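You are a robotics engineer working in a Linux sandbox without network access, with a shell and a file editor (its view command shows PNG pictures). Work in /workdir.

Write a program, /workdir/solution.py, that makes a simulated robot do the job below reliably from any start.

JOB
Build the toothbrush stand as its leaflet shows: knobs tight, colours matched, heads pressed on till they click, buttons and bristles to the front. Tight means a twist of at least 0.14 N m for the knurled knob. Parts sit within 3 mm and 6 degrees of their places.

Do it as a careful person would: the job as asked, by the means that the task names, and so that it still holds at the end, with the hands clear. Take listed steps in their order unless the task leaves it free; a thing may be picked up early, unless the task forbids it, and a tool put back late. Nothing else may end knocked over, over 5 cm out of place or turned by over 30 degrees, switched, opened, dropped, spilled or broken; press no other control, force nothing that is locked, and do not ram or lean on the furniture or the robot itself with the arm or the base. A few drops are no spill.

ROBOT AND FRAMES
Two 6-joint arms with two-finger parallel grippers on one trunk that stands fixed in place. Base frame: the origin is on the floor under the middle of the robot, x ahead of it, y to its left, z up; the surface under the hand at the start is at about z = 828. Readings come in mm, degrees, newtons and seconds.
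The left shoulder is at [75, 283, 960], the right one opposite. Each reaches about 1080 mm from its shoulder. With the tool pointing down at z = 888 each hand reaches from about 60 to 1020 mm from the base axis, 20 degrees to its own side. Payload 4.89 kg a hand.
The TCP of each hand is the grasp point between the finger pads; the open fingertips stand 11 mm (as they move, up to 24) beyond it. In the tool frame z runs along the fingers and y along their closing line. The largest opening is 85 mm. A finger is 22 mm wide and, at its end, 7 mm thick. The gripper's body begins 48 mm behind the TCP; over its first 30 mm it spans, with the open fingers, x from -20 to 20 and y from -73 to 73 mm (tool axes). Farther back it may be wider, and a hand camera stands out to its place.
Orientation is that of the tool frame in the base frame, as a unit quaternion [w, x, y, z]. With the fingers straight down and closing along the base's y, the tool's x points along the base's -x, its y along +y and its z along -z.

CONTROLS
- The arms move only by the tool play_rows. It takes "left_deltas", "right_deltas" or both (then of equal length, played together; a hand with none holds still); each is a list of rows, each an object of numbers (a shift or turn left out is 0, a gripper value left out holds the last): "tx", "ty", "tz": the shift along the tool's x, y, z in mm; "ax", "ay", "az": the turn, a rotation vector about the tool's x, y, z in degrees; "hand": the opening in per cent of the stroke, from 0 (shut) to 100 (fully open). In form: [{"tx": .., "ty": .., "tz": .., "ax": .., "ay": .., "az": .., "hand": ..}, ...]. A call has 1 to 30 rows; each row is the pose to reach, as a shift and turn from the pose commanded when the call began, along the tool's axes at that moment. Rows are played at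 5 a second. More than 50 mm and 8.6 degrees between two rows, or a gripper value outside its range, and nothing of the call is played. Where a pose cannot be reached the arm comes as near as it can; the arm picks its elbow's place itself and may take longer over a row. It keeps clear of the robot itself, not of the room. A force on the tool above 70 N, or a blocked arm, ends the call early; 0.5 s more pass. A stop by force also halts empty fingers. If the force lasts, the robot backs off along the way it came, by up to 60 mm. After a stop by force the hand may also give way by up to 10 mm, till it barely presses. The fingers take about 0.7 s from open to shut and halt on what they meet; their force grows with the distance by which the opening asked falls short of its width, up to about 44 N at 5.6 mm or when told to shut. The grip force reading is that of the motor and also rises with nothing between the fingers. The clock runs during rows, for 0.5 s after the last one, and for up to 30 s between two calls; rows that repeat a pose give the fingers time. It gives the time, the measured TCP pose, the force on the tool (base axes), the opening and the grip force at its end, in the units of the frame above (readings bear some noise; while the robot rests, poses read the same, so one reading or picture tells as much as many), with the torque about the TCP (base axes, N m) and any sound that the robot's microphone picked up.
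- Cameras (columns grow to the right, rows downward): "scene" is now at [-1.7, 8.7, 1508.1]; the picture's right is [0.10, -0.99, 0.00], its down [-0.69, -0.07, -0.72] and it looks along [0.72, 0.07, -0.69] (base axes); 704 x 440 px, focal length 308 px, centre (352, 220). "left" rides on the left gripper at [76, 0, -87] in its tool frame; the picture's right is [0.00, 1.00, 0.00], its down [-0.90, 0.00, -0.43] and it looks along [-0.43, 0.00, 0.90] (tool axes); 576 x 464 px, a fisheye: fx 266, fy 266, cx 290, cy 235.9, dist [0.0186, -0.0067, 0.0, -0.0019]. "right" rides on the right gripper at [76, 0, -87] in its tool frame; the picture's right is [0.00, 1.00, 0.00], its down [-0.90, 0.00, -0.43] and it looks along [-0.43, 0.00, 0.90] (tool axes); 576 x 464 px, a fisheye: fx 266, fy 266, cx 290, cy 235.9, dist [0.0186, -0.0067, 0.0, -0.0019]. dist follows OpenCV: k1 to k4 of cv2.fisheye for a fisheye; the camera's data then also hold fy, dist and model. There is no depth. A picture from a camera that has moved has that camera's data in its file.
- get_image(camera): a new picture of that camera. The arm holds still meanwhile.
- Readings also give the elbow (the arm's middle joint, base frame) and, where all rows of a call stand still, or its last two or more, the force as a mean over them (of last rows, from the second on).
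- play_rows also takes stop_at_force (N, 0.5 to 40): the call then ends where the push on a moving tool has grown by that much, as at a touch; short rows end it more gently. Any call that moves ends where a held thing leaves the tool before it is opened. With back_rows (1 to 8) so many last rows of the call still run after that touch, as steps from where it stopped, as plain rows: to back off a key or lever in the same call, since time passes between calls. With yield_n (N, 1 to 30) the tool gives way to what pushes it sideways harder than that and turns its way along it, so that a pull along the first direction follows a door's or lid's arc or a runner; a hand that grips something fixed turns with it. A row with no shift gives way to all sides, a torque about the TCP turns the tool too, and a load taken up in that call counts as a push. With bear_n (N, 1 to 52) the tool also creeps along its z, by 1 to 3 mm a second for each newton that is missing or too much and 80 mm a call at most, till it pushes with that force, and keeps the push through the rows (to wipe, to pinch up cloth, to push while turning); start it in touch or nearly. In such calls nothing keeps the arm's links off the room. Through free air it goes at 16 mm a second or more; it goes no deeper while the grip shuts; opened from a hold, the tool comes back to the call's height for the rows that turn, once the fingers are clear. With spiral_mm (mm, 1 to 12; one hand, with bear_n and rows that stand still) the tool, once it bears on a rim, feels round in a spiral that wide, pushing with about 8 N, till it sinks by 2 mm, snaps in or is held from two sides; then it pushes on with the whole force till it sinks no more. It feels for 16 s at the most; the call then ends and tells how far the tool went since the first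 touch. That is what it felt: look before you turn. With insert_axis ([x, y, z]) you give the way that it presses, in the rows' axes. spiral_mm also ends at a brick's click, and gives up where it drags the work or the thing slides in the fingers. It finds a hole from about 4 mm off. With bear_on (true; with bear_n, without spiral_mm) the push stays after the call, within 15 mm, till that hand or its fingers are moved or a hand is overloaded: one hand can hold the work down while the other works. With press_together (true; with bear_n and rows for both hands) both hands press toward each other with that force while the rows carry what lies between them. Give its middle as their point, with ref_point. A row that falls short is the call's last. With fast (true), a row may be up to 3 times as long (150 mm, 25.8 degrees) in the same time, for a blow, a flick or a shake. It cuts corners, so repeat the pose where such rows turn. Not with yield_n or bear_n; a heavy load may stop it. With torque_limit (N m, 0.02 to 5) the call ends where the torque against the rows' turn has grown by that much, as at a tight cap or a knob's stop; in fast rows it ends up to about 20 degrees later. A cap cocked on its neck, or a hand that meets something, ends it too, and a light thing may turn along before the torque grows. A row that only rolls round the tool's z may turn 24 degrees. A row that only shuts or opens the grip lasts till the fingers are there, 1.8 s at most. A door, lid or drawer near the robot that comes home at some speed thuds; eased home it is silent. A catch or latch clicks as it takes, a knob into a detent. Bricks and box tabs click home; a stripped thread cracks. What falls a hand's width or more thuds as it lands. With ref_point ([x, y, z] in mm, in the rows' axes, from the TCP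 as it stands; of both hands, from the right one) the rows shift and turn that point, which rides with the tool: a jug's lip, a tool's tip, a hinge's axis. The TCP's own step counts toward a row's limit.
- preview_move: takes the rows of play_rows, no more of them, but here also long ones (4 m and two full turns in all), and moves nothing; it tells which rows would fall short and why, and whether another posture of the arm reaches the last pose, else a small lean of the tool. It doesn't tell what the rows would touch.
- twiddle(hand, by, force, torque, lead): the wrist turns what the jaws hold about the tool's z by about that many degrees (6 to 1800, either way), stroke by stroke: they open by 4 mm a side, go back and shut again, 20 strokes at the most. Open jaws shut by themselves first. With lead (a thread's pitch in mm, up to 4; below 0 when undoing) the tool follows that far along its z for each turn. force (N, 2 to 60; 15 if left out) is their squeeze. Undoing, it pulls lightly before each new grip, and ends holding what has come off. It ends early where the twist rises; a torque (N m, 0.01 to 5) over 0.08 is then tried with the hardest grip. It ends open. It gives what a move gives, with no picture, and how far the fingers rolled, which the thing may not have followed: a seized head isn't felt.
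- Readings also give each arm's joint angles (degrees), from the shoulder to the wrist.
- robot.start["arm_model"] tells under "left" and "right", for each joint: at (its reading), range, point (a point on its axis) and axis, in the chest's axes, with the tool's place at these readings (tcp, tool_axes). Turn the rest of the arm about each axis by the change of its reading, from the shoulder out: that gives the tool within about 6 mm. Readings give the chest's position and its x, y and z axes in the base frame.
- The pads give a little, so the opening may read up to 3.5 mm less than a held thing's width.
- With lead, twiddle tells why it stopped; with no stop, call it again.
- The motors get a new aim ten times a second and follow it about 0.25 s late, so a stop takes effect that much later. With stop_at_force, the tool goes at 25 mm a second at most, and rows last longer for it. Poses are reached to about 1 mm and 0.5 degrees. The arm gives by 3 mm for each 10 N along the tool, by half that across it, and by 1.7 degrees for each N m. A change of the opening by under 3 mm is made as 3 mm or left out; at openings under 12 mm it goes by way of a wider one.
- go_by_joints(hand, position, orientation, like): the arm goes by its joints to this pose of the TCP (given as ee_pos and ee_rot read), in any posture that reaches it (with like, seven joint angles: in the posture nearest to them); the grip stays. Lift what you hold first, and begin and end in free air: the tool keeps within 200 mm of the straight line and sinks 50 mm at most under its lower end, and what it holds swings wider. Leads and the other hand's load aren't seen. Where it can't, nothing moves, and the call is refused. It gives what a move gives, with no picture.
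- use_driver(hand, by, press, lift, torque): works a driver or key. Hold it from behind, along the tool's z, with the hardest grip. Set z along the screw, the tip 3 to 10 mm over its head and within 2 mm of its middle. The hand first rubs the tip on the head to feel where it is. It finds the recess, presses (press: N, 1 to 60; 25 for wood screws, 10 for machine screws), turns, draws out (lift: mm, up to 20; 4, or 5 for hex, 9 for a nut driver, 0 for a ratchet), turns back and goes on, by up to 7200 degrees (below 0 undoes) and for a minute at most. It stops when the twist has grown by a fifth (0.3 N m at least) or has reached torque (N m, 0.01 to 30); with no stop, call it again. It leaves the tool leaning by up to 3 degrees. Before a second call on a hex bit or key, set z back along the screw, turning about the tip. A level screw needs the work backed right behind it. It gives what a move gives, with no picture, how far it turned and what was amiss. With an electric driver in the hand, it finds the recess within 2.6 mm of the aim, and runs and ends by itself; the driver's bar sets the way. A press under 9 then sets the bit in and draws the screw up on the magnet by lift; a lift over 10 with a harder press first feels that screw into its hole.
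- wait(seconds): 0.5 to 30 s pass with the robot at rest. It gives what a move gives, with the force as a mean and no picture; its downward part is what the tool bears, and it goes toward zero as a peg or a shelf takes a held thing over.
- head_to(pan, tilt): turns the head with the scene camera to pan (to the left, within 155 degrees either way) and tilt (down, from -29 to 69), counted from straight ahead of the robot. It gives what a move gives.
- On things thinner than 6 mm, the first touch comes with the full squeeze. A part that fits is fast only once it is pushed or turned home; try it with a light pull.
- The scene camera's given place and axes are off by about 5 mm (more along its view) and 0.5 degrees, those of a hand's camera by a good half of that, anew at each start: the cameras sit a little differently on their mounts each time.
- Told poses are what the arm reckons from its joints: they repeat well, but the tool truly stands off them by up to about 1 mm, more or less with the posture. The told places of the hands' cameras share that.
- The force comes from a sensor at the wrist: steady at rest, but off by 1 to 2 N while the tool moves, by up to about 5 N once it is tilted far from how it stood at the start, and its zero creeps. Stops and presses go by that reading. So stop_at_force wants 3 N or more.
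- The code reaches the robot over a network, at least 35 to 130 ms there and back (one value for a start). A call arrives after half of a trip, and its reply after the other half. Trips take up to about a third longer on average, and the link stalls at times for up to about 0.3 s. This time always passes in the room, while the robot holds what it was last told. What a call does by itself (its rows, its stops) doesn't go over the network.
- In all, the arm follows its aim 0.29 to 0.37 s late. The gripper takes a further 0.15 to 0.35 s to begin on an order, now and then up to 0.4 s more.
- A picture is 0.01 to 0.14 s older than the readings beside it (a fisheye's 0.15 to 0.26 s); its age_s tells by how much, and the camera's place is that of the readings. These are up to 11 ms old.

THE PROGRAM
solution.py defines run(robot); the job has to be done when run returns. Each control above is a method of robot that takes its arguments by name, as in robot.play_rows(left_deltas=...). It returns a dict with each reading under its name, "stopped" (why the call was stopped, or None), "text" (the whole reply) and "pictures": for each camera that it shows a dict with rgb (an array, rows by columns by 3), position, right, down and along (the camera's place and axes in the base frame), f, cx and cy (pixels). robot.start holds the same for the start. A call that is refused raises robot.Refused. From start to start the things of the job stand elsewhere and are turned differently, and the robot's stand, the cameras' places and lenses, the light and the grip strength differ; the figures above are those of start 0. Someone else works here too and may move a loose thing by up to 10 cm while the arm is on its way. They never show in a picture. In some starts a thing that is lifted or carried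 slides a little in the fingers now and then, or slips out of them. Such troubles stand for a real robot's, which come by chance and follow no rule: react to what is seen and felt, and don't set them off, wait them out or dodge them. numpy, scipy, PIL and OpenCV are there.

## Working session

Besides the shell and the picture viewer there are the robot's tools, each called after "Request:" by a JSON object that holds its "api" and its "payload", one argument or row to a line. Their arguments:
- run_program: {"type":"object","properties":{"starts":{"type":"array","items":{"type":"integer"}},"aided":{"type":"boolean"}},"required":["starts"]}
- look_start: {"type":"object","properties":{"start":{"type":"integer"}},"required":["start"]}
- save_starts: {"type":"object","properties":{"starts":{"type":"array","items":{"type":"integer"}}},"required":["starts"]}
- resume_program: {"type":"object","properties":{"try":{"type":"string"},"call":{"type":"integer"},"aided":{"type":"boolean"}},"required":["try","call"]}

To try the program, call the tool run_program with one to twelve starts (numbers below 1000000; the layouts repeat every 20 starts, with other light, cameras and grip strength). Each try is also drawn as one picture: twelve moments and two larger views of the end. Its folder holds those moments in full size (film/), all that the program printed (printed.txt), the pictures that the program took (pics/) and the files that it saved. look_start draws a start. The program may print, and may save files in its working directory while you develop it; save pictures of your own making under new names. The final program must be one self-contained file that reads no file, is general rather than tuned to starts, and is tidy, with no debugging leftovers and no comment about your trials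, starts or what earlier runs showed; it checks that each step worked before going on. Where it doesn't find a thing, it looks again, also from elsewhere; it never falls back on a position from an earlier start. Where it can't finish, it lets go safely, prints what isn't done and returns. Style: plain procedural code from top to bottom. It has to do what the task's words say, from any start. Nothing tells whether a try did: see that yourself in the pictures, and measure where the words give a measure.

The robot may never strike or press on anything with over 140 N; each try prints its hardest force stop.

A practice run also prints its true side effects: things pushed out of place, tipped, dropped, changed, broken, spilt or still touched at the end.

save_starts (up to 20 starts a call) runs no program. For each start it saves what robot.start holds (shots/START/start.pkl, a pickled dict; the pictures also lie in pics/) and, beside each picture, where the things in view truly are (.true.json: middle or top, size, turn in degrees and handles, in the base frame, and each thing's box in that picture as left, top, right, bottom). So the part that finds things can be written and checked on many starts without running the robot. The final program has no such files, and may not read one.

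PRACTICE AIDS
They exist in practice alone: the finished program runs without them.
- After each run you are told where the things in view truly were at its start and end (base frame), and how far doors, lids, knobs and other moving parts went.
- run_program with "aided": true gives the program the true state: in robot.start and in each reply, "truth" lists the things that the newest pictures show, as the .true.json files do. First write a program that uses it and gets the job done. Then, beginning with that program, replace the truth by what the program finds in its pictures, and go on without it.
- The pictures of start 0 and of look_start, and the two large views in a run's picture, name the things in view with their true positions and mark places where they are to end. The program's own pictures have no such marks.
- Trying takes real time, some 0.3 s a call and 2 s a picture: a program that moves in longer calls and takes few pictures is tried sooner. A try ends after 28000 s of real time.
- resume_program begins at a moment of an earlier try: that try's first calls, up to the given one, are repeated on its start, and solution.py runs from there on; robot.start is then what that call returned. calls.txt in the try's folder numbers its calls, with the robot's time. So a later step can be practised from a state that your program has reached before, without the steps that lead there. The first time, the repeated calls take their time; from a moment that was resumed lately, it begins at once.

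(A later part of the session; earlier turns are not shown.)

```bash
cd /workdir && cat src/d_see.py src/e_world.py
```

```text
# ---------------------------------------------------------------- pictures

def make_view(picture):
    axes = np.stack([picture["right"], picture["down"], picture["along"]], 1)
    rgb = picture["rgb"].astype(np.float32) / 255
    view = {"rgb": rgb, "told": (np.array(picture["position"], float), axes),
            "focal": np.array([picture["f"], picture.get("fy", picture["f"])]),
            "centre": np.array([picture["cx"], picture["cy"]]),
            "dist": picture["dist"] if picture.get("model") == "fisheye" else None,
            "free": np.ones(rgb.shape[:2], np.float32)}
    return mounted(view, np.zeros(6))


def mounted(view, error):
    """The view with its camera shifted and turned on its mount by the given error."""
    place, axes = view["told"]
    return dict(view, place=place + axes @ error[:3],
                axes=axes @ Rotation.from_rotvec(error[3:], degrees=True).as_matrix())


def project(view, points):
    local = (np.asarray(points) - view["place"]) @ view["axes"]
    if view["dist"] is None:
        scale = 1 / np.maximum(local[..., 2], 1e-3)
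    else:
        radius = np.hypot(local[..., 0], local[..., 1]) + 1e-9
        angle = np.minimum(np.arctan2(radius, local[..., 2]), 1.6)
        scale = angle * np.polyval(np.r_[view["dist"][::-1], 1], angle ** 2) / radius
    return view["centre"] + view["focal"] * local[..., :2] * scale[..., None]


def sample(view, points, layer="rgb"):
    """What the picture, or its layer of a named colour, shows at a grid (rows by columns by 3) of points."""
    if layer not in view:
        view[layer] = shade(view["rgb"], layer).astype(np.float32)
    pixels = project(view, points).astype(np.float32)
    mode = cv2.INTER_CUBIC if layer == "rgb" else cv2.INTER_LINEAR
    return cv2.remap(view[layer], pixels[..., 0], pixels[..., 1], mode)


def cover(view, centres, radii):
    """Marks the pixels that the given balls hide."""
    ranges = np.linalg.norm(centres - view["place"], axis=1)
    for pixel, radius, distance in zip(project(view, centres), radii, ranges):
        if distance > 1.5 * radius:
            size = view["focal"][0] * np.arcsin(radius / distance)
            cv2.circle(view["free"], (int(pixel[0]), int(pixel[1])), int(size + 1), 0.0, -1)


def hand_view(hand, picture):
    view = mounted(make_view(picture), state["mount"][hand])
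    view["tool"] = place, axes = measured(hand)
    rows, columns = np.indices(view["free"].shape)
    view["free"][np.hypot(columns - view["centre"][0], rows - view["centre"][1]) > 1.06 * view["focal"][0]] = 0
    balls = gripper_shape(opening_of(hand))
    balls = balls[balls[:, 0] < 40]
    cover(view, place + balls[:, :3] @ axes.T, balls[:, 3])
    return view


def look(camera):
    picture = state["robot"].get_image(camera=camera)["pictures"][camera]
    return make_view(picture) if camera == "scene" else hand_view(camera, picture)


def level_grid(centre, half_x, half_y, cell):
    """Points of a level plane; rows run along x and columns along y."""
    x, y = np.meshgrid(np.arange(-half_x, half_x + cell / 2, cell),
                       np.arange(-half_y, half_y + cell / 2, cell), indexing="ij")
    return np.stack([x, y, 0 * x], -1) + centre


def shade(rgb, name):
    """From 0 to 1: how well the pixels fit a named colour."""
    hue, saturation, value = np.moveaxis(cv2.cvtColor(np.clip(rgb, 1e-3, 1).astype(np.float32), cv2.COLOR_RGB2HSV), -1, 0)
    if name == "black":
        return np.clip((0.24 - value) / 0.08, 0, 1)
    if name == "grey":
        return np.clip((0.32 - saturation) / 0.1, 0, 1) * np.clip((value - 0.15) / 0.06, 0, 1)
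    if name == "white":
        return np.clip((0.30 - saturation) / 0.1, 0, 1) * np.clip((value - 0.40) / 0.15, 0, 1)
    middle, tolerance, least, drift = HUES[name]
    glare = np.clip((value - 0.9) / 0.08, 0, 1)
    middle, tolerance = middle + glare * drift / 2, tolerance + glare * abs(drift) / 2
    least = least - glare * (0.03 + 0.26 * least)  # glare also bleaches colours
    if name == "orange":  # wood in the shade comes close to it
        least = least + 0.3 * np.maximum(0.7 - value, 0)
    return (np.clip((tolerance - np.abs(wrap(hue - middle))) / 4 + 0.5, 0, 1)
            * np.clip((saturation - least) / 0.1 + 0.5, 0, 1) * np.clip((value - 0.06) / 0.05, 0, 1))


def smooth(layer, sigma):
    return cv2.GaussianBlur(layer.astype(np.float32), (0, 0), sigma)


def match(grid, probes, yaws):
    """Finds a pattern on a level grid. A probe is (layer, along, across); returns place, yaw, mean."""
    cell = grid[1, 0, 0] - grid[0, 0, 0]
    pad = int(max(np.hypot(along, across) for _, along, across in probes) / cell) + 2
    padded = {id(layer): np.pad(layer, pad) for layer, _, _ in probes}
    rows, columns = grid.shape[:2]
    best = (None, 0.0, -np.inf)
    for yaw in yaws:
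        total = np.zeros((rows, columns), np.float32)
        for layer, along, across in probes:
            i, j = np.round((along * heading(yaw) + across * heading(yaw + 90))[:2] / cell).astype(int) + pad
            total += padded[id(layer)][i:i + rows, j:j + columns]
        if total.max() / len(probes) > best[2]:
            best = (grid.reshape(-1, 3)[total.argmax()].copy(), float(yaw), total.max() / len(probes))
    return best


# ---------------------------------------------------------------- fitting outlines
# An outline is a list of strands: (points, tangents, outward, colour inside, colour outside or None).
# Inside, "dark" stands for anything darker than what lies outside, and None for anything unlike it.

EDGE_BLEED = 0.5  # by how much a coloured shape may look swollen or shrunk


def circle(centre, radius, count, axes=np.eye(3)):
    """Points, tangents and outward directions of a circle about the third of the axes."""
    angles = np.arange(count) * 2 * np.pi / count
    outward = np.outer(np.cos(angles), axes[:, 0]) + np.outer(np.sin(angles), axes[:, 1])
    return centre + radius * outward, np.cross(axes[:, 2], outward), outward


def find_edges(view, strand, reach):
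    """Looks across a strand for its edge in the picture.

    Returns the directions searched, how far off the edge lies, where it was found and where
    the strand is in sight at all.
    """
    points, tangents, outward, inside, outside = strand
    normals = unit(np.cross(tangents, points - view["place"]))
    normals *= np.sign((normals * outward).sum(1, keepdims=True) + 1e-9)
    step = np.linalg.norm(points - view["place"], axis=1).mean() / view["focal"][0] / 4
    half = int(reach / step) + 1
    steps = np.arange(-half - 14, half + 15) * step
    grid = points[:, None] + normals[:, None] * steps[None, :, None]
    rgb = cv2.blur(sample(view, grid), (3, 1))
    tried, rows = np.arange(14, 2 * half + 15), np.arange(len(points))[:, None]
    step_over = rgb[:, tried + 5] - rgb[:, tried - 5]
    if inside in ("dark", None):
        contrast = step_over.mean(2) if inside else np.linalg.norm(step_over, axis=2)
        merit = np.ones_like(contrast)
    else:
        within = cv2.blur(shade(rgb, inside).astype(np.float32), (9, 1))
        beyond = 1 - within if outside is None else cv2.blur(shade(rgb, outside).astype(np.float32), (9, 1))
        contrast = np.linalg.norm(step_over, axis=2)
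        merit = within[:, tried - 7] * beyond[:, tried + 7]
    best = ((merit * np.minimum(contrast, 0.3)) * (1 - 0.3 * np.abs(steps[tried]) / reach)).argmax(1)[:, None]
    near = best + 14 + np.arange(-9, 10)
    light = np.maximum(rgb, 0) ** 1.6  # the lens blurs light, not pixel values
    change = light[rows, best + 24] - light[rows, best + 4]
    slope = ((light[rows, near + 1] - light[rows, near - 1]) * change).sum(2)
    weight = np.maximum(slope - 0.4 * slope.max(1, keepdims=True), 0) + 1e-9
    in_sight = sample(view, points[None], "free")[0] > 0.5
    found = in_sight & (merit[rows, best][:, 0] > 0.3) & (contrast[rows, best][:, 0] > 0.04)
    return normals, (weight * steps[near]).sum(1) / weight.sum(1), found, in_sight


def fit_outline(views, outline, at, axes, play, reaches, frame=np.eye(3)):
    """Shifts and turns a thing till outline(view, at, axes) lies on the edges in the views.

    play tells how far it may well shift along, and turn about, the axes of the frame.
    Returns its place, its axes, the share of the outline in sight that fits, and how many points do.
    """
    firmness = 1 / np.maximum(np.r_[play[:3], np.radians(play[3:]), EDGE_BLEED], 1e-4) ** 2
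    total = np.zeros(7)
    for reach in reaches:
        rows, misses, pixel, sighted = [], [], [], 0
        for view in views:
            for strand in outline(view, at, axes):
                if len(strand[0]):
                    normals, offsets, found, in_sight = find_edges(view, strand, reach)
                    bleeds = np.full(len(found), strand[3] not in ("dark", None))
                    rows.append(np.c_[normals @ frame, np.cross(strand[0] - at, normals) @ frame, bleeds][found])
                    misses.append(offsets[found])
                    pixel.append(np.linalg.norm(strand[0][found] - view["place"], axis=1) / view["focal"][0])
                    sighted += in_sight.sum()
        if sum(map(len, misses)) < 6:
            return at, axes, 0.0, 0
        rows, misses, pixel = np.concatenate(rows), np.concatenate(misses), np.concatenate(pixel)
        move = np.zeros(7)
        for scale in (1.0, 0.5, 0.3, 0.2, 0.2):
            weight = 1 / (1 + ((misses - rows @ move) / np.maximum(scale * reach, 0.4 * pixel)) ** 2) / pixel ** 2
            move = np.linalg.solve(rows.T @ (weight[:, None] * rows) + np.diag(firmness),
                                   rows.T @ (weight * misses) - firmness * total)
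        total[:6] += move[:6]
        at, axes = at + frame @ move[:3], Rotation.from_rotvec(frame @ move[3:6]).as_matrix() @ axes
    fitting = int((np.abs(misses - rows @ move) < 0.25 + 0.7 * pixel).sum())
    return at, axes, fitting / sighted, fitting


def plate_outline(view, at, axes):
    """The plate's edges: of each wall the upper or the lower one, whichever borders on the background."""
    sides = [((along, side * 24.0, 0), (1, 0, 0), (0, side, 0)) for along in range(-112, 113, 7) for side in (-1, 1)]
    sides += [((side * 120.0, across, 0), (0, 1, 0), (side, 0, 0)) for across in range(-18, 19, 3) for side in (-1, 1)]
    for along in DISCS:
        rim, tangents, outward = circle(np.array([along, 0, 0]), PLATE_HOLE, 24)
        sides += list(zip(rim, tangents, -outward))
    points, tangents, outward = np.moveaxis(np.array(sides, float), 1, 0) @ axes.T
    hidden = ((view["place"] - at - points) * outward).sum(1) < 0
    return [(at + points[which] + height * axes[:, 2], tangents[which], outward[which], colour, None)
            for which, height, colour in ((hidden, SIZE["plate"][1], "bamboo"), (~hidden, 0, "warm"))]


def disc_outline(centre, colour):
    """On the grey base, any warm shade will do for orange."""
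    return circle(centre, DISC_RADIUS, 48) + (colour.replace("orange", "warm"), "grey")


def stand_outline(view, at, axes):
    """The discs on the base, or the plate once it hides them."""
    if parts_of("plate", placed=True):
        return plate_outline(view, at + SIZE["spacer"][1] * axes[:, 2], axes)
    return [disc_outline(at + along * axes[:, 0], colour) for along, colour in zip(DISCS, state["base"]["colours"])]


def limbs(view, at, axes, profile, lowest):
    """The two edges along which a turned shape bends out of sight."""
    profile, axis, sight = np.array(profile, float), axes[:, 2], view["place"] - at
    heights = np.linspace(lowest + 2, profile[-1, 0] - 2, 20)
    radii = np.interp(heights, *profile.T)
    slopes = np.interp(heights + 0.5, *profile.T) - np.interp(heights - 0.5, *profile.T)
    aside = sight - (sight @ axis) * axis
    cosine = (radii - slopes * (heights - sight @ axis)) / (np.linalg.norm(aside) + 1e-6)
    shown = np.tile(np.abs(cosine) < 1, 2)
    heights, radii, slopes, cosine = (np.tile(row, 2)[shown, None] for row in (heights, radii, slopes, cosine))
    sides = np.repeat([-1, 1], 20)[shown, None]
    outward = cosine * unit(aside) + sides * np.sqrt(1 - cosine ** 2) * np.cross(axis, unit(aside))
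    return at + heights * axis + radii * outward, axis + slopes * outward, outward


def arc(view, at, axes, height, radius, near, way=0):
    """The near or the far part of a circle round a turned shape; outward is along its axis if way is given."""
    points, tangents, outward = circle(at + height * axes[:, 2], radius, 36, axes)
    keep = (((view["place"] - points) * outward).sum(1) > 0) == near
    return points[keep], tangents[keep], (0 * outward + way * axes[:, 2] if way else outward)[keep]


def outline_of(part):
    """The function that gives a part's outline as seen in a view."""
    kind, colour = part["kind"], part.get("colour", "teal")
    radius, height = SIZE[kind]

    def outline(view, at, axes):
        seen = view, at, axes
        if kind == "spacer":
            top = at + height * axes[:, 2]
            return [circle(top, 7.8, 32, axes) + (None, None), circle(top, 4.0, 16, axes) + ("dark", None)]
        if kind == "knob" and part.get("lost"):  # its top is a mirror, and may look like anything
            return [circle(at + height * axes[:, 2], 9.0, 36, axes) + (None, None)]
        if kind == "knob":
            return [arc(*seen, height, 9.0, False) + ("grey", None)]
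        whole = kind != "handle" or part.get("held") or not upright(part)
        strands = [limbs(*seen, PROFILE[kind], 10 * (kind == "handle") if whole else 66) + (colour, None)]
        if kind == "beaker":  # from close by, its glossy sides only mirror what is around
            strands = [] if part.get("held") else strands
            strands += [arc(*seen, height, 25.3, True) + ("dark", None), arc(*seen, height, radius, False) + (colour, None),
                        arc(*seen, 0, radius, True, -1) + (None, None)]
        if kind == "head":
            strands.append(arc(*seen, 1.8, 5.8, True, -1) + (colour, None))
        if kind == "handle":
            strands.append(arc(*seen, 129.2, 9.6, True, 1) + (colour, "grey"))
            strands.append(arc(*seen, 130.6, 9.2, False) + ("grey", None))
            if whole:  # both edges of the light ring above its foot
                strands.append(arc(*seen, 10.4, radius, True, -1) + ("dark", None))
                strands.append(arc(*seen, 5.5, 13.6, True, 1) + ("dark", None))
        return strands

    return plate_outline if kind == "plate" else outline


def brush_outline(view, at, axes):
    """The round brush at the top of a head, which points to the head's front."""
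    seen = view, at + axes @ BRUSH_AT, axes[:, [0, 2, 1]] * (1, 1, -1)
    radius, length = BRUSH_SIZE
    return [limbs(*seen, ((0, radius), (length, radius)), 0) + (None, None),
            arc(*seen, length, radius, (view["place"] - at) @ axes[:, 1] > 0, 1) + (None, None)]


def label_outline(view, at, axes):
    """A handle's button, and the long edges of the light label round it."""
    strands = [circle(at + axes @ BUTTON_AT, BUTTON_RADIUS, 14, axes[:, [2, 0, 1]]) + ("dark", None)]
    heights = np.arange(72, 101, 2)
    for side in (-1, 1):
        way = axes @ heading(side * LABEL_HALF_ANGLE - 90)
        if unit((view["place"] - at) * (1, 1, 0)) @ way > 0.5:
            along, outward = (np.tile(row, (len(heights), 1)) for row in (axes[:, 2], side * np.cross(way, axes[:, 2])))
            strands.append((at + 13.3 * way + heights[:, None] * along, along, outward, "dark", None))
    return strands


# ---------------------------------------------------------------- finding the base

def spot_base(view):
    """Looks for four coloured discs in a row on grey; returns the base or None."""
    grid = level_grid((720, 20, state["table"] + BASE_THICK), 330, 480, 3.0)
    rgb, free = sample(view, grid), sample(view, grid, "free")
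    colours = {name: smooth(shade(rgb, name) * free, 2) for name in COLOURS}
    coloured, grey = np.max(list(colours.values()), 0), smooth(shade(rgb, "grey") * free, 1)
    known = state.get("base", {}).get("colours")
    probes = [(colours[known[number]] if known else coloured, along + dx, dy)
              for number, along in enumerate(DISCS) for dx, dy in ((-8, 0), (8, 0), (0, -8), (0, 8))]
    probes += [(grey, along, across) for along in (-100, -45, 0, 45, 100, 140, 180) for across in (-30, 30)]
    at, yaw, score = match(grid, probes, range(0, 360, 2))
    base = {"at": at, "yaw": wrap(yaw)}
    spots = [np.round((at + along * heading(yaw) - grid[0, 0])[:2] / 3).astype(int) for along in DISCS]
    spots = np.clip(spots, 0, np.array(grey.shape) - 1)
    base["colours"] = known or [max(COLOURS, key=lambda name: colours[name][i, j]) for i, j in spots]
    return base if score > 0.6 and len(set(base["colours"])) == 4 else None


def fit_mount(hand, views):
    """Finds how the camera sits on its mount, and where the base is, from views of the discs."""
    base, error = dict(state["base"]), state["mount"][hand]
    for reaches in ((8, 4, 2), (3, 1.5)):
        seen = []
        for view in views:
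            view = mounted(view, error)
            for along, colour in zip(DISCS, base["colours"]):
                centre, _, _, count = fit_outline(
                    [view], lambda view, at, axes: [disc_outline(at, colour)],
                    base["at"] + along * heading(base["yaw"]), np.eye(3), (20, 20, 10, 0, 0, 0), reaches)
                if count > 32:
                    seen.append((view, along, project(view, centre)))
        if len(seen) < 2.5 * len(views):
            return False

        def misses(q):
            pixels = [project(mounted(view, q[4:]), q[:3] + along * heading(q[3])) - pixel
                      for view, along, pixel in seen]
            return np.r_[np.ravel(pixels), q[4:7] * 0.1, q[7:] * 1.0]

        fit = least_squares(misses, np.r_[base["at"], base["yaw"], error], loss="soft_l1", f_scale=0.3)
        base["at"], base["yaw"], error = fit.x[:3], fit.x[3], fit.x[4:]
    if np.percentile(np.abs(fit.fun), 90) > 0.7:
        return False
    state["mount"][hand] = error
    state.update(base=base, table=base["at"][2] - BASE_THICK)
    return True


# ---------------------------------------------------------------- what stands where
# A part is a dict: kind, colour, at (the middle of its foot), axes (x along the stand's row, z its
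# own axis) and, as the job goes on: along (its place on the base), held (by which hand), grip,
# lost, fallen, placed (on its seat), fast (pressed home or turned right) and done.

def parts_of(kind, **having):
    return [part for part in state["parts"]
            if part["kind"] == kind and all(part.get(key, False) == value for key, value in having.items())]


def part_blocks(part):
    radius, height = SIZE[part["kind"]]
    at, axes = part["at"], part["axes"]
    if part["kind"] == "plate":
        return [block(at + axes[:, 2] * height / 2, (120, radius, height / 2), axes=axes)]
    if part["kind"] == "handle":
        return [post(at, radius, 116, axes), post(at, 11, 130, axes), post(at, 2.5, height, axes)]
    if part["kind"] == "head":
        return [post(at, radius, height, axes), block(at + axes @ (0, -6, 61), (7, 5, 7), axes=axes)]
    return [post(at, radius, height, axes)]


def load_shape(part):
    """Balls that cover a held part, in the tool frame."""
    radius, height = SIZE[part["kind"]]
    if part["kind"] == "plate":
        points, radius = [(x, y, 4) for x in range(-115, 116, 10) for y in (-19, 0, 19)], 5.0
    else:
        points = [(0, 0, z) for z in np.linspace(0.7 * radius, height - radius, int(height / radius) + 1)]
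    offset, axes = part["grip"]
    return np.c_[offset + np.array(points) @ axes.T, np.full(len(points), radius)]


def base_block():
    return block(on_base(36, -BASE_THICK / 2), (162, 45, BASE_THICK / 2), state["base"]["yaw"])


def tray_block(hand):
    tray = state["trays"][hand]
    return block(tray["at"], TRAY_HALF + (100,), tray["yaw"])


def floor_under(points):
    """The height of the counter, tray floor, base or fitted plate under the points."""
    flat = np.reshape(points, (-1, 3)) * (1, 1, 0) + UP * (state["table"] + 1)
    floor = np.full(len(flat), state["table"])
    supports = [(tray_block(hand), TRAY_FLOOR) for hand in state["trays"]]
    supports.append((base_block(), BASE_THICK))
    if parts_of("plate", placed=True):
        supports.append((block(on_base(0), (120, 24, 50), state["base"]["yaw"]), BASE_THICK + SEAT["handle"][1]))
    for support, height in supports:
        floor[distances(flat, support[None])[0] < 0] = state["table"] + height
    return floor.reshape(np.shape(points)[:-1])


def rim_through(part):
    """The yaw of the tray's rim that the part is wedged on, or None if it stands free."""
    tray = state["trays"]["left"]
    beyond = np.abs((part["at"] - tray["at"]) @ yaw_axes(tray["yaw"]))[:2] - TRAY_HALF
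    if part["kind"] == "spacer" and upright(part) and -6.5 < beyond.max() < 3:
        return tray["yaw"] + 90 * (beyond[0] > beyond[1])
    return None


def other(hand):
    return "right" if hand == "left" else "left"


BEHIND_TRAY = {"left": ((-65, 265), (235, 100, 215)), "right": ((110, 190), (190, 50, 90))}


def obstacles(without=()):
    """What the hands keep clear of: all that is known, and the room behind and beside the trays."""
    table = state["table"]
    blocks = [block((900, 0, table - 200), (520, 1500, 200))]
    if "base" in state:
        blocks += [base_block(), post(on_base(RING), 32, 5)] + [post(on_base(along), 3, ROD_HEIGHT) for along in RODS]
        blocks += [post(on_base(along), 3, 9) for along in DISCS] + state["holders"] + state["busy"]
    for part in state["parts"]:
        if "at" in part and not part.get("held") and not any(part is left_out for left_out in without):
            blocks += part_blocks(part)
    for hand, tray in state["trays"].items():
        axes = yaw_axes(tray["yaw"])
        for centre, half in (((-128, 0), (2, 100, TRAY_RIM)), ((128, 0), (2, 100, TRAY_RIM)),
                             ((0, -98), (130, 2, TRAY_RIM)), ((0, 98), (130, 2, TRAY_RIM)),
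                             ((0, 0), TRAY_HALF + (TRAY_FLOOR,)), ((0, 330), (320, 100, 215)), BEHIND_TRAY[hand]):
            blocks.append(block(tray["at"] + axes[:, :2] @ centre, half, axes=axes))
        if "room" in tray:  # this tray has two pegs and two rests for the plate; the leaflet leans back beside it
            blocks += [post(tray["at"] + axes @ (-90, across, 0), 3.5, TRAY_RIM) for across in (-55, 0)]
            blocks += [block(tray["at"] + axes @ (along, 64, 0), (5, 28, TRAY_RIM), axes=axes) for along in (-70, 70)]
            leaning = axes @ Rotation.from_euler("x", 90 - LEAFLET_LEAN, degrees=True).as_matrix()
            middle = tray["at"] + axes @ (-200 - tray["room"], -130, 0) + leaning @ (0, 148, -90)
            blocks.append(block(middle, (200, 148, 90), axes=leaning))
    return np.array(blocks)


def room_at(points, blocks):
    """How far points on the floor are from whatever stands up from it."""
    standing = blocks[blocks[:, 2] + blocks[:, 14] > state["table"] + TRAY_FLOOR + 1]
    return distances(points + UP * 12, standing).min(0)


def park(hand):
    travel(hand, make_pose((380, 400 * SIDE[hand], state["table"] + 320), 0))


def use(hand):
    """Gets the other hand out of the way."""
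    if state["working"] != hand:
        park(other(hand))
        state["working"] = hand


def viewpoint(hand, point, distance, yaw, tilt=0.0):
    """A free pose within reach whose tool points at the point from about that far away."""
    pose = make_pose(point, yaw, tilt)
    pose[:3] -= distance * tool_axes(pose)[:, 2]
    blocks = obstacles()
    balls = np.r_[gripper_shape(STROKE), carried(hand)]
    for height in range(0, 260, 15):
        tried = within_reach(hand, raised(pose, height), 25)
        if clearance(hand, tried, balls, blocks)[1] > 22:
            break
    return tried


def look_around(hand, point, looks):
    """Views of a point; each look is a yaw (inwards for either hand), a tilt and a distance."""
    use(hand)
    views = []
    for yaw, tilt, distance in looks:
        pose = viewpoint(hand, point, distance, yaw * SIDE[hand], tilt)
        if arm_shape(hand, pose)[0] > 0:
            travel(hand, pose, None if len(carried(hand)) else STROKE)
            views.append(look(hand))
    if not views:
        raise Trouble("the %s hand cannot look there" % hand)
    return views
```

```bash
cd /workdir && cat src/h_plan.py src/j_main.py src/b_arm.py; cat src/dev.txt; cat t_n.py; cat src/z_res.py
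```

```text
# ---------------------------------------------------------------- choosing a grip
# A grip is the foot and the axes of a part in the tool frame. A target is the point where the
# foot is to end, how far above it the way down begins, the yaws allowed (None: any) and the
# part's lean (0: it stands; 90 either way: it lies, and the yaws are the tool's).

def by_web(part):
    """A plate whose edges can't be got at is taken by the web between two holes."""
    return part["kind"] == "plate" and bool(part.get("cramped"))


def grasp_of(part):
    return WEB_GRASP if by_web(part) else GRASP[part["kind"]]


def wide(part):
    """The opening with which the fingers pass the part."""
    usual = 14 if part["kind"] in ("handle", "head") else 18
    return grasp_of(part)[2] + (21 if by_web(part) else 9 if part.get("cramped") else usual)


def grasps(part):
    """The poses from which the part could be taken, each with how awkward it is."""
    kind, at, axes = part["kind"], part["at"], part["axes"]
    height, depth, width = grasp_of(part)
    radius, length = SIZE[kind]
    lying = abs(axes[2, 2]) < 0.7
    if by_web(part):
        options = [((0, 0, height), abs(tilt) / 4, bearing(way * axes[:, 1]), tilt - np.degrees(np.arcsin(way * axes[2, 1])))
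                   for way in (-1, 1) for tilt in (0, -10, 10, -20, 20)]
    elif kind == "plate":
        options = [((along, 0, height), abs(along) / 40, bearing(way * axes[:, 0]),
                    tilt - np.degrees(np.arcsin(way * axes[2, 0])))
                   for along in (0, -45, 45, -70, 70) for way in (-1, 1) for tilt in (0, -10, 10) if abs(axes[2, 1]) < 0.2]
    elif upright(part):
        row = yaw_of(part) if kind == "head" else rim_through(part)  # the fingers have to close along this
        yaws = yaw_of(part) + np.arange(0, 360, 15) if row is None else (row - 90, row + 90)
        tilts = (0, -10, 10, -20, 20, -30, 30, -38) + (38, 46) * part.get("cramped", False)
        options = [((0, 0, height), 0, yaw, tilt) for tilt in tilts for yaw in yaws]
    elif lying:
        options = [((0, 0, height), number, bearing(way * axes[:, 2]), tilt) for way in (-1, 1)
                   for number, height in enumerate(FALLEN_GRASPS[kind]) for tilt in range(-35, 56, 10)]
    else:
        options = [((0, 0, length - height), 0, yaw, tilt) for yaw in range(0, 360, 30) for tilt in (-35, 55)]
    beyond = fingertip(width) - depth if kind == "plate" or upright(part) else 2.0
    floor = floor_under(middle_of(part))
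    asides = (0, -5, 5) if part.get("cramped") and kind != "plate" else (0,)  # how far off the pads' middle the part may be
    for offset, cost, yaw, tilt in options:
        point = at + axes @ offset
        corner = beyond * np.cos(np.radians(tilt)) + 11 * abs(np.sin(np.radians(tilt)))
        point[2] = corner + max(floor + 2.5, point[2] - (3 + 0.45 * radius if lying else corner))
        for yaw, aside in itertools.product(wrap(yaw) + np.array([-360, 0, 360]), asides):
            if abs(yaw) < 200:
                pose = make_pose(point + aside * heading(yaw), yaw, tilt)
                pose[:3] -= (fingertip(width) - beyond) * tool_axes(pose)[:, 2]
                yield pose, cost + (not lying) * abs(tilt) / 15 + (yaw / 100) ** 2 + abs(aside) / 5


def grip_at(part, place, axes):
    return axes.T @ (part["at"] - place), axes.T @ part["axes"]


def pose_for(grip, foot, yaw, lean=0.0):
    """The pose with that yaw in which the gripped part stands upright, or leans, with its foot at the point."""
    offset, axes = grip
    pose = make_pose(foot, yaw, wrap(np.degrees(np.arctan2(axes[0, 2], -axes[2, 2])) + lean))
    pose[:3] -= tool_axes(pose) @ offset
    return pose


def tool_yaws(grip, yaws):
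    """The tool's yaws that give the gripped part one of the yaws allowed."""
    if yaws is None:
        return np.arange(-180.0, 181.0, 15.0)
    own = bearing(tool_axes(pose_for(grip, np.zeros(3), 0)) @ grip[1][:, 0])
    options = np.add.outer(wrap(np.array(yaws) - own), (-360, 0, 360)).ravel()
    return options[np.abs(options) < 200]


def rating(hand, pose, rise, balls, blocks):
    """What it costs in reach, room and tilt to come down on a pose; infinite if it can't be done."""
    spare = min(arm_shape(hand, pose)[0], arm_shape(hand, raised(pose, rise))[0])
    if abs(pose[4]) > 70 or spare < 2 or clearance(hand, pose, balls, blocks)[1] < 1.5:
        return np.inf
    gap = min(clearance(hand, raised(pose, height), balls, blocks)[1] for height in (12, 40))
    return np.inf if gap < 3 else max(0, 25 - spare) / 15 + max(0, 14 - gap) / 3 + (pose[4] / 42) ** 2


def clear_height(part, pose):
    """How far above a grasp the fingertips are clear of the part's top."""
    radius, height = SIZE[part["kind"]]
    top = middle_of(part)[2] + max(height / 2 * abs(part["axes"][2, 2]), radius)
    return max(30.0, top + 42 - pose[2])


def best_placing(hand, part, grip, targets, blocks, start_yaw, limit=np.inf):
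    """The cheapest way to bring a gripped part to one of the targets: cost, target, tool yaw."""
    best = (limit, None, None)
    for number, (foot, rise, yaws, lean) in enumerate(targets):
        balls = gripper_shape(wide(part))
        if lean:
            balls = np.r_[balls, load_shape(dict(part, grip=grip))]
        options = [(0.15 * number + (yaw / 100) ** 2 + abs(yaw - start_yaw) / 200, yaw)
                   for yaw in (yaws if lean else tool_yaws(grip, yaws))]
        for cost, yaw in sorted(options):
            if cost < best[0]:
                cost += rating(hand, pose_for(grip, foot, yaw, lean), rise + 12, balls, blocks)
                best = min(best, (cost, targets[number], yaw), key=lambda option: option[0])
    return best


def times_tried(part, pose):
    """How often the part has been reached for in much this way."""
    return sum(np.linalg.norm(pose[:3] - tried[:3]) < 12 and abs(wrap(2 * (pose[3] - tried[3]))) < 50
               and abs(pose[4] - tried[4]) < 15 for tried in part.get("tried", ()))


def choose_grip(part, targets):
    """The best hand, grasp pose, target and yaw at the target; None if there is no way."""
    blocks = obstacles([part])
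    options = [(cost + 0.8 * (hand != state["working"]) + 3 * times_tried(part, pose), hand, pose)
               for pose, cost in grasps(part) for hand in state["mount"]]
    best, plan, hopeless = np.inf, None, set()
    for cost, hand, pose in sorted(options, key=lambda option: option[0]):
        if cost >= best:
            break
        if (hand, pose[4]) in hopeless:
            continue
        cost += rating(hand, pose, clear_height(part, pose), gripper_shape(wide(part)), blocks)
        if cost < best:
            grip = grip_at(part, pose[:3], tool_axes(pose))
            more, target, yaw = best_placing(hand, part, grip, targets, blocks, pose[3], best - cost)
            if target is not None:
                best, plan = cost + more, (hand, pose, target, yaw)
            elif plan is None and part["kind"] in ("spacer", "knob", "beaker") and upright(part):
                hopeless.add((hand, pose[4]))
    return plan


def pressing_pose(hand, point):
    """Where the hand's shut fingers can hold the tray down, as near the point as may be."""
    blocks = obstacles()
    spots = level_grid(point, 140, 140, 10.0).reshape(-1, 3)
    spots[:, 2] = floor_under(spots)
    spots = spots[(spots[:, 2] == state["table"] + TRAY_FLOOR) & (distances(spots + UP * 16, blocks).min(0) > 12)]
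    for spot in sorted(spots, key=lambda spot: np.linalg.norm(spot - point)):
        outward = bearing(spot - state["shoulder"][hand])
        for tilt, turn in itertools.product((0, -20, -35, -43, -50), (0, -15, 15)):
            pose = make_pose(spot + UP * (4 - 11 * np.sin(np.radians(tilt))), outward + turn, tilt)
            pose[:3] -= fingertip(0) * tool_axes(pose)[:, 2]
            if rating(hand, pose, 40, gripper_shape(0), blocks) < np.inf:
                return pose
    raise Trouble("there is no way to hold the tray down")


def seat_target(part):
    """The part's place on the stand."""
    kind, yaw = part["kind"], state["base"]["yaw"]
    height, entry = SEAT[kind]
    yaws = {"plate": (yaw, yaw + 180), "handle": (yaw,), "head": (yaw,)}.get(kind)
    return on_base(part["along"], height), entry, yaws, 0


def free_spots(part, reach):
    """Places on the counter or in the dark tray for a part that reaches so far to either side, each with its merit."""
    left, right = (state["trays"][hand]["at"] for hand in ("left", "right"))
    blocks = np.r_[obstacles([part]), [tray_block("right")]]
    spots = level_grid((left + right) / 2 - (40, 0, 0), 80, 400, 20.0).reshape(-1, 3)
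    spots[:, 2] = floor_under(spots)
    spots = spots[spots[:, 2] < state["table"] + TRAY_FLOOR + 1]
    points = (spots[:, None] + np.linspace(-reach, reach, 7)).reshape(-1, 3)
    room, inside = (gaps.reshape(-1, 7).min(1) - SIZE[part["kind"]][0]
                    for gaps in (room_at(points, blocks), points[:, 0] - state["edge"]))
    merit = np.minimum(room, 45) + np.minimum(inside, 45) - 0.08 * np.abs(spots[:, 1])
    return [(merit[number], spots[number]) for number in np.flatnonzero((room > 12) & (inside > 15))]


def standing_targets(part):
    """Free places where the part can be stood, to be taken up again in another way."""
    plate, targets = part["kind"] == "plate", []
    options = [(merit, spot, (yaw, yaw + 180) if plate else None) for yaw in (range(0, 180, 15) if plate else [0])
               for merit, spot in free_spots(part, 100 * plate * heading(yaw))]
    for _, spot, yaws in sorted(options, key=lambda option: -option[0]):
        if len(targets) < 8 and all(np.linalg.norm(spot - target[0]) > 35 for target in targets):
            targets.append((spot, 15.0, yaws, 0))
    return targets


def lying_targets(part):
    """Free places where the part can be laid so that a hand can then take it from its top end and stand it up."""
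    (radius, length), blocks, targets = SIZE[part["kind"]], obstacles([part]), []
    options = [(merit - 20 * heading(way)[0], spot, way) for way in range(90, 271, 30)
               for merit, spot in free_spots(part, heading(way) * (length / 2 - 0.5 * radius))]
    for _, spot, way in sorted(options, key=lambda option: -option[0])[:80]:
        laid = dict(part, at=spot + UP * radius - heading(way) * length / 2, axes=lying_axes(way), cramped=False)
        steep = [pose for pose, cost in grasps(laid) if tool_axes(pose)[:, 2] @ heading(way) < -0.5]
        if len(targets) < 24 and any(rating(hand, pose, 40, gripper_shape(wide(laid)), blocks) < np.inf
                                     for pose in steep[:10] for hand in SIDE):
            targets += [(laid["at"] + UP * 4, 15.0, (wrap(way + 90 - lean),), lean) for lean in (-90, 90)]
    return targets


# ---------------------------------------------------------------- the job

def begin(robot):
    state.clear()
    start, hands = robot.start, ("left", "right")
    parts = [{"kind": kind} for kind in ("spacer", "spacer", "plate", "knob", "knob")]
    parts += [{"kind": kind, "colour": colour} for kind in ("handle", "head") for colour in COLOURS]
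    state.update(robot=robot, reply=start, parts=parts + [{"kind": "beaker"}], shapes={}, trays={}, holders=[], busy=[],
                 table=828.0, working=None, mount={hand: np.zeros(6) for hand in hands},
                 shoulder={hand: np.add(start["chest position"], start["arm_model"][hand]["point"][0]) for hand in hands})


def awkwardness(part):
    """Orders like parts: the one that is easier to get at is taken first."""
    if part["lost"]:
        return np.inf
    blocks, balls = obstacles([part]), gripper_shape(wide(part))
    room = max((clearance("left", pose, balls, blocks)[1] for pose, _ in grasps(part) if abs(pose[4]) < 5), default=0)
    return 100 * (rim_through(part) is not None) - min(room, 8) - 0.001 * part["at"][0]


def check_handles():
    """Looks at the handles from the front, and sees to any that the work since has turned."""
    try:
        views = [side_view(0.0, 0)]
    except Trouble:  # then each is looked at by itself
        views = []
    for handle in parts_of("handle", done=True):
        yaw = label_yaw(views, handle)
        if yaw is None or abs(wrap(yaw - state["base"]["yaw"])) > 4.2:
            handle.update(done=False, fast=False)
            install(handle, handle["along"])


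def build():
    """The leaflet's steps. What rests on a part that is missing is left out."""
    survey()
    rods = sorted(RODS, key=lambda along: -on_base(along)[1])
    for kind, places in (("spacer", rods), ("plate", [0.0]), ("knob", rods)):
        for along, part in zip(places, sorted(parts_of(kind), key=awkwardness)):
            install(part, along)
            if not part.get("placed"):
                return
    discs = sorted(zip(DISCS, state["base"]["colours"]), key=lambda disc: -on_base(disc[0])[1])
    for along, colour in discs:
        install(parts_of("handle", colour=colour)[0], along)
    for along, colour in discs:
        if parts_of("handle", colour=colour, placed=True):
            check_handles()
            install(parts_of("head", colour=colour)[0], along)
    install(parts_of("beaker")[0], RING)
    check_handles()


def withdraw():
    """Puts down what is still held and takes the hand out of the way."""
    for part in state["parts"]:
        if part.get("held"):
            shift(part["held"], UP * (state["table"] - in_hand(part)[2]), stop_at_force=4)
            let_go(part)
    park(state["working"])


def run(robot):
    begin(robot)
    for stage in (build, withdraw):
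        try:
            stage()
        except Exception as trouble:  # whatever went wrong, the hands are to be left empty and clear
            print("Stopped:", trouble)
    missing = [name_of(part) for part in state["parts"] if not part.get("done")]
    print("Not done: " + ", ".join(missing) if missing else "The stand is built.")

# ---------------------------------------------------------------- arm and room model

def arm_azimuth(hand, wrist):
    """The way the arm points when its wrist is at that place."""
    out = wrist - state["shoulder"][hand]
    return bearing(out) + SIDE[hand] * np.degrees(np.arcsin(ARM_OFFSET / max(np.hypot(out[0], out[1]), ARM_OFFSET + 1)))


def arm_shape(hand, pose):
    """Returns the reach to spare (below 0: out of reach) and balls that cover the arm."""
    axes, shoulder = tool_axes(pose), state["shoulder"][hand]
    wrist = pose[:3] - TOOL * axes[:, 2]
    azimuth = arm_azimuth(hand, wrist)
    normal = heading(azimuth + 90)
    link = np.cross(axes[:, 2], normal)
    link /= np.linalg.norm(link)
    knuckle = wrist - WRIST * link
    forearm_end = knuckle + SIDE[hand] * ARM_OFFSET * normal
    span = forearm_end - shoulder
    length = np.linalg.norm(span)
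    roll = np.degrees(np.arctan2(link @ axes[:, 1], -link @ axes[:, 0]))
    roll = abs(pose[3] - azimuth + wrap(-roll - pose[3] + azimuth))
    spare = min(UPPER_ARM + FOREARM - 6 - length, length - 250, 5 * (170 - roll))
    foot = min((length ** 2 + UPPER_ARM ** 2 - FOREARM ** 2) / (2 * length), UPPER_ARM)
    elbow = shoulder + (span * foot + np.cross(span, normal) * np.sqrt(UPPER_ARM ** 2 - foot ** 2)) / length
    centres = [wrist, knuckle, (knuckle + forearm_end) / 2]
    centres += [forearm_end + (elbow - forearm_end) * k for k in (0, 0.15, 0.3, 0.45)]
    return spare, np.c_[centres, np.full(len(centres), 52.0)]


def fingertip(opening):
    """How far the fingertips stand beyond the TCP."""
    return np.sqrt(57.15 ** 2 - (opening / 2 - 5.4) ** 2) - 32.6


def gripper_shape(opening):
    """Balls (x, y, z, radius) that cover the gripper, in the tool frame."""
    opening = round(opening)
    if opening not in state["shapes"]:
        half, tip = opening / 2, fingertip(opening)
        knee = np.array([57 + 0.11 * opening, -64 - 0.28 * opening])
        rods = [  # from (y, z), to (y, z), radius, half width
            ((half + 3.5, tip - 3.5), (half + 3.5, tip - 36), 3.5, 8),
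            ((half + 9, tip - 9), (half + 9, tip - 36), 4, 6),
            ((half + 9, tip - 43), (half + 27, tip - 51), 6.5, 9),
            ((half + 27, tip - 51), knee, 6.5, 9),
            ((half + 8, tip - 46), (14, -80), 6, 14),
            (knee, (30, -84), 6.5, 3),
            ((6, -59), (32, -84), 10, 11),
        ]
        balls = []
        for start, end, radius, width in rods:
            count = int(np.hypot(*np.subtract(end, start)) / radius) + 2
            for y, z in np.linspace(start, end, count):
                balls += [(x, s * y, z, radius) for x in (-width, 0, width) for s in (-1, 1)]
        balls += [(x, y, -110, 12) for x in (-27, 0, 27) for y in (-20, 20)]
        balls += [(0, 0, z, 41) for z in (-125, -150, -175, -200)]
        balls += [(-46, y, z, 13) for y in (-9, 9) for z in (-92, -105, -118)]
        balls += [(78, 0, -100, 21), (55, 0, -114, 11)]
        state["shapes"][opening] = np.array(balls, float)
    return state["shapes"][opening]


def block(centre, half, yaw=0.0, corner=0.0, axes=None):
    """An obstacle: a box whose upright edges may be rounded."""
    axes = yaw_axes(yaw) if axes is None else axes
    return np.r_[centre, axes.ravel(), half, corner]


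def post(foot, radius, height, axes=np.eye(3)):
    return block(foot + axes[:, 2] * height / 2, (radius, radius, height / 2), corner=radius, axes=axes)


def distances(points, blocks):
    """Signed distance of each point (columns) from each block (rows)."""
    local = np.abs((points[None] - blocks[:, None, :3]) @ blocks[:, 3:12].reshape(-1, 3, 3))
    corner = blocks[:, None, 15]
    beyond = local - blocks[:, None, 12:15]
    flat = beyond[..., :2] + corner[..., None]
    side = np.linalg.norm(np.maximum(flat, 0), axis=2) + np.minimum(flat.max(2), 0) - corner
    top = beyond[..., 2]
    return np.hypot(np.maximum(side, 0), np.maximum(top, 0)) + np.minimum(np.maximum(side, top), 0)


def clearance(hand, pose, balls, blocks):
    """Returns the reach to spare and the least gap (30 at most) between arm, gripper or load and the blocks."""
    spare, arm = arm_shape(hand, pose)
    centres = pose[:3] + balls[:, :3] @ tool_axes(pose).T
    gap = min(30.0, (distances(arm[:, :3], blocks) - arm[:, 3]).min())
    near = blocks[distances(centres[::7], blocks).min(1) < 130]
    if len(near):
        gap = min(gap, (distances(centres, near) - balls[:, 3]).min())
    return spare, gap


import pickle,inspect as _insp,time as _time
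OUT=open('out.txt','w'); KEPT=[]; FITS=[]
def say(*a): _print(f"{state['reply']['time']:6.1f}",*a,file=OUT); OUT.flush()
def r1(x,n=1): return np.round(np.asarray(x,float),n).tolist()
def dump(): pickle.dump(dict(views=KEPT,truth=state['robot'].start.get('truth'),mount=state['mount'],trays=state['trays'],table=state['table'],edge=state.get('edge'),holders=state['holders']),open('data.pkl','wb'))
def look(camera):
    r=state["robot"].get_image(camera=camera); picture=r["pictures"][camera]; state['LT']=r.get('truth')
    v=make_view(picture) if camera == "scene" else hand_view(camera, picture)
    k={a:b for a,b in v.items() if a not in('rgb','free')}
    k.update(png=cv2.imencode('.png',picture['rgb'],[cv2.IMWRITE_PNG_COMPRESSION,1])[1],free=np.packbits(v['free']>0),truth=r.get('truth'),hand=camera,time=state['reply']['time'],
             tag='/'.join(f.function for f in _insp.stack(0)[1:3]),part=state.get('DEVPART'),parts=pickle.loads(pickle.dumps(state['parts'])),base=dict(state.get('base',{})))
    KEPT.append(k); return v
def true_of(part):
    c=[t for t in (state.get('LT') or []) if part['kind'] in t['name'] and part.get('colour','') in t['name'] and 'tray' not in t['name']]
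    if not c or 'at' not in part: return ''
    mid=part['at']+part['axes'][:,2]*SIZE[part['kind']][1]/2
    t=min(c,key=lambda t:np.linalg.norm(t['centre']-mid))
    return f"err {r1(mid-t['centre'])} yaw {wrap(yaw_of(part)-t['yaw']):.1f} lean {np.degrees(np.arccos(min(1,part['axes'][2,2]))):.1f}/{t['tilt']}"
def fits():
    s=' '.join(f'{a:.2f}({b})' for a,b in (FITS if len(FITS)<7 else FITS[:3]+FITS[-3:])); FITS.clear(); return s
def hook(name,after):
    f=globals()[name]
    def g(*a,**k):
        try: r=f(*a,**k)
        except Trouble as e: say('  !',name,e,fits()); raise
        after(r,*a,**k); return r
    globals()[name]=g
def status(h): return f"{r1(pose_of(h))} F={r1(force_on(h))} op={opening_of(h):.1f}"
def _call(r,name,**k):
    extra=[l for l in r['text'].split('\n') if l and not any(l.startswith(p) for p in('time','left_','right_','chest','head ','truth','left joints allow','right joints allow'))]
    extra=[l for l in extra if 'changed by as much as was asked' not in l]
    if extra: say('    >',name,extra)
    if name=='twiddle': say('    twiddled',status(k['hand']),r[k['hand']+'_ft_torque'])
hook('call',_call)
LAST=[None]
hook('fit_outline',lambda r,*a,**k:(FITS.append((r[2],r[3])),LAST.__setitem__(0,r[0])))
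hook('fit_mount',lambda r,h,v:(FITS.clear(),say('mount',h,r,r1(state['mount'][h],2),r1(state['base']['at']),round(state['base']['yaw'],2))))
hook('spot_tray',lambda r,*a:say('tray',r and (r1(r['at']),r['yaw'])))
hook('find_upright',lambda r,v,p,*a:say(' find',name_of(p),r,r1(p.get('at',0)),true_of(p),fits(),f'v{len(KEPT)-1}'))
hook('measure_grip',lambda r,v,p:say(' grip',r1(p['grip'][0]),true_of(p),fits(),f'v{len(KEPT)-1}'))
hook('follow_stand',lambda r,*a:say(' stand',r,r1(state['base']['at']),round(state['base']['yaw'],2),fits()))
hook('inspect',lambda r,v,p:say(' inspect',name_of(p),p['placed'],p['done'],r1(p['at']-seat_target(p)[0]),true_of(p),'z',round(LAST[0][2]-seat_target(p)[0][2],1),fits(),f'v{len(KEPT)-1}'))
hook('aim',lambda r,v,p:p['kind']=='head' and say(' aim',r1(r-seat_target(p)[0]),fits()))
hook('find_lying',lambda r,v,p,*a:say(' lying',name_of(p),r,r1(p.get('at',0)),r1(p['axes'][:,2],2) if r else '',true_of(p),fits(),f'v{len(KEPT)-1}'))
hook('examine',lambda r,p:say(' examined',r,true_of(p),r1(p['axes'][:,2],2)))
hook('choose_grip',lambda r,p,t:say(' plan',r and (r[0],r1(r[1],0),round(r[3]),r1(r[2][0],0),r[2][3])))
hook('poise',lambda r,p,f,*a:say(' poise miss',r1(f-in_hand(p)),status(p['held'])))
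hook('feel_down',lambda r,p,l,f:say(' down',f,'N left',round(r,1),status(p['held'])))
hook('take',lambda r,h,*a:say(' took',r,status(h)))
hook('roll',lambda r,h,by,**k:k and say('  roll',round(by),status(h),r[h+'_ft_torque'],r[h+'_gripper_force']))
hook('press_head',lambda r,p:say(' pressed',status(p['held'])))
hook('label_yaw',lambda r,v,p:(FITS.clear(),say(' label',None if r is None else round(wrap(r-state['base']['yaw']),1),true_of(dict(p,axes=yaw_axes(r or 0))),f'v{len(KEPT)-1}')))
hook('bristle_yaw',lambda r,v,p:say(' facing',r,true_of(dict(p,axes=yaw_axes(r or 0)))))
hook('travel',lambda r,*a,**k:None)
_print=print
def print(*a,**k):
    if not k: say('PRINT',*a)
    if isinstance(a[-1],Exception) and not isinstance(a[-1],Trouble): say('BUG',''.join(__import__('traceback').format_exception(a[-1])))
    _print(*a,**k)
_install=install
def install(part,along):
    state['DEVPART']=[p is part for p in state['parts']].index(True); say('INSTALL',name_of(part),along,f'cpu {_time.process_time():.0f}'); _install(part,along); dump()
_recover=recover
def recover(part): say('RECOVER',status(state['working'])); _recover(part)
_run=run
def run(robot):
    try: _run(robot); say('END')
    finally: dump()
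import core as C, numpy as np, pickle, cv2, sys, copy
from t_base import setup
from devlib import start
def load(d):
    D=pickle.load(open(f'runs/{d}/data.pkl','rb')); s=int(d.split('start')[1]); setup(start(s%20))
    C.state.update(mount=D['mount'],trays=D['trays'],table=D['table']); return D
def view(D,n,state=True):
    k=D['views'][n]; v={a:b for a,b in k.items() if a not in ('png','free','parts','base')}
    v['rgb']=cv2.imdecode(k['png'],1).astype(np.float32)/255
    v['free']=np.unpackbits(k['free'])[:v['rgb'][...,0].size].reshape(v['rgb'].shape[:2]).astype(np.float32)
    if state:
        C.state['parts']=copy.deepcopy(k['parts']); C.state['base']=copy.deepcopy(k['base'])
    return v
def cur(D,n): return C.state['parts'][D['views'][n]['part']]
def show(rgb,g=0.7): return (255*np.clip(rgb,0,1)**g).astype(np.uint8)[:,:,::-1].copy()
def tile(ims,cols,out='v/a.png'):
    ims=list(ims)
    while len(ims)%cols: ims.append(ims[0]*0)
    cv2.imwrite(out,np.vstack([np.hstack(ims[i:i+cols]) for i in range(0,len(ims),cols)]))
def label(im,t): cv2.putText(im,str(t),(5,15),0,.5,(0,255,255),1); return im
def sheet(D,ns,cols=3,scale=1):
    tile([label(cv2.resize(show(view(D,n,False)['rgb']),None,fx=scale,fy=scale,interpolation=cv2.INTER_AREA),f"{n} {D['views'][n]['tag']}") for n in ns],cols)
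def draw(v,outline,at,axes,reach=2,k=3,w=190,h=240):
    im=cv2.resize(show(v['rgb']),None,fx=k,fy=k,interpolation=cv2.INTER_CUBIC); P=[]
    for s in outline(v,at,axes):
        if not len(s[0]): continue
        n,o,f,sight=C.find_edges(v,s,reach)
        for p,q,ok in zip(C.project(v,s[0]),C.project(v,s[0]+n*o[:,None]),f):
            cv2.circle(im,tuple(((p+.5)*k).astype(int)),1,(0,0,255),-1); P.append((p+.5)*k)
            if ok: cv2.circle(im,tuple(((q+.5)*k).astype(int)),1,(0,255,255),-1)
    c=np.clip((np.min(P,0)+np.max(P,0))/2,(w,h),np.array(im.shape[1::-1])-(w,h)).astype(int); return im[c[1]-h:c[1]+h,c[0]-w:c[0]+w].copy()
def tr(v,part):
    c=[t for t in (v['truth'] or []) if part['kind'] in t['name'] and part.get('colour','') in t['name'] and 'tray' not in t['name']]
    if not c: return None
    mid=part['at']+part['axes'][:,2]*C.SIZE[part['kind']][1]/2
    return min(c,key=lambda t:np.linalg.norm(t['centre']-mid))
def named(v,n): return [t for t in (v['truth'] or []) if n in t['name']]
if __name__=='__main__':
    D=load(sys.argv[1]); sheet(D,[int(a) for a in sys.argv[2:]])
def tt(h):
    look(h); T={t['name']:t for t in state['LT']}
    return ' '.join(f"{a[:3]}{a[-4:]}:{r1(t['centre'])},{t['yaw']}/{t['tilt']}" for a,t in T.items() if any(w in a for w in('handle','head','base')) and 'tray' not in a)
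def build():
    D=pickle.load(open('/workdir/runs/040_start230/data.pkl','rb')); k=D['views'][-1]
    state.update(mount=D['mount'],trays=D['trays'],table=D['table'],base=k['base'],parts=k['parts'],working=k['hand'],edge=D['edge'],holders=D['holders'])
    parts_of('beaker')[0].update(done=True)
    check_handles()
    say(tt(state['working']))
```

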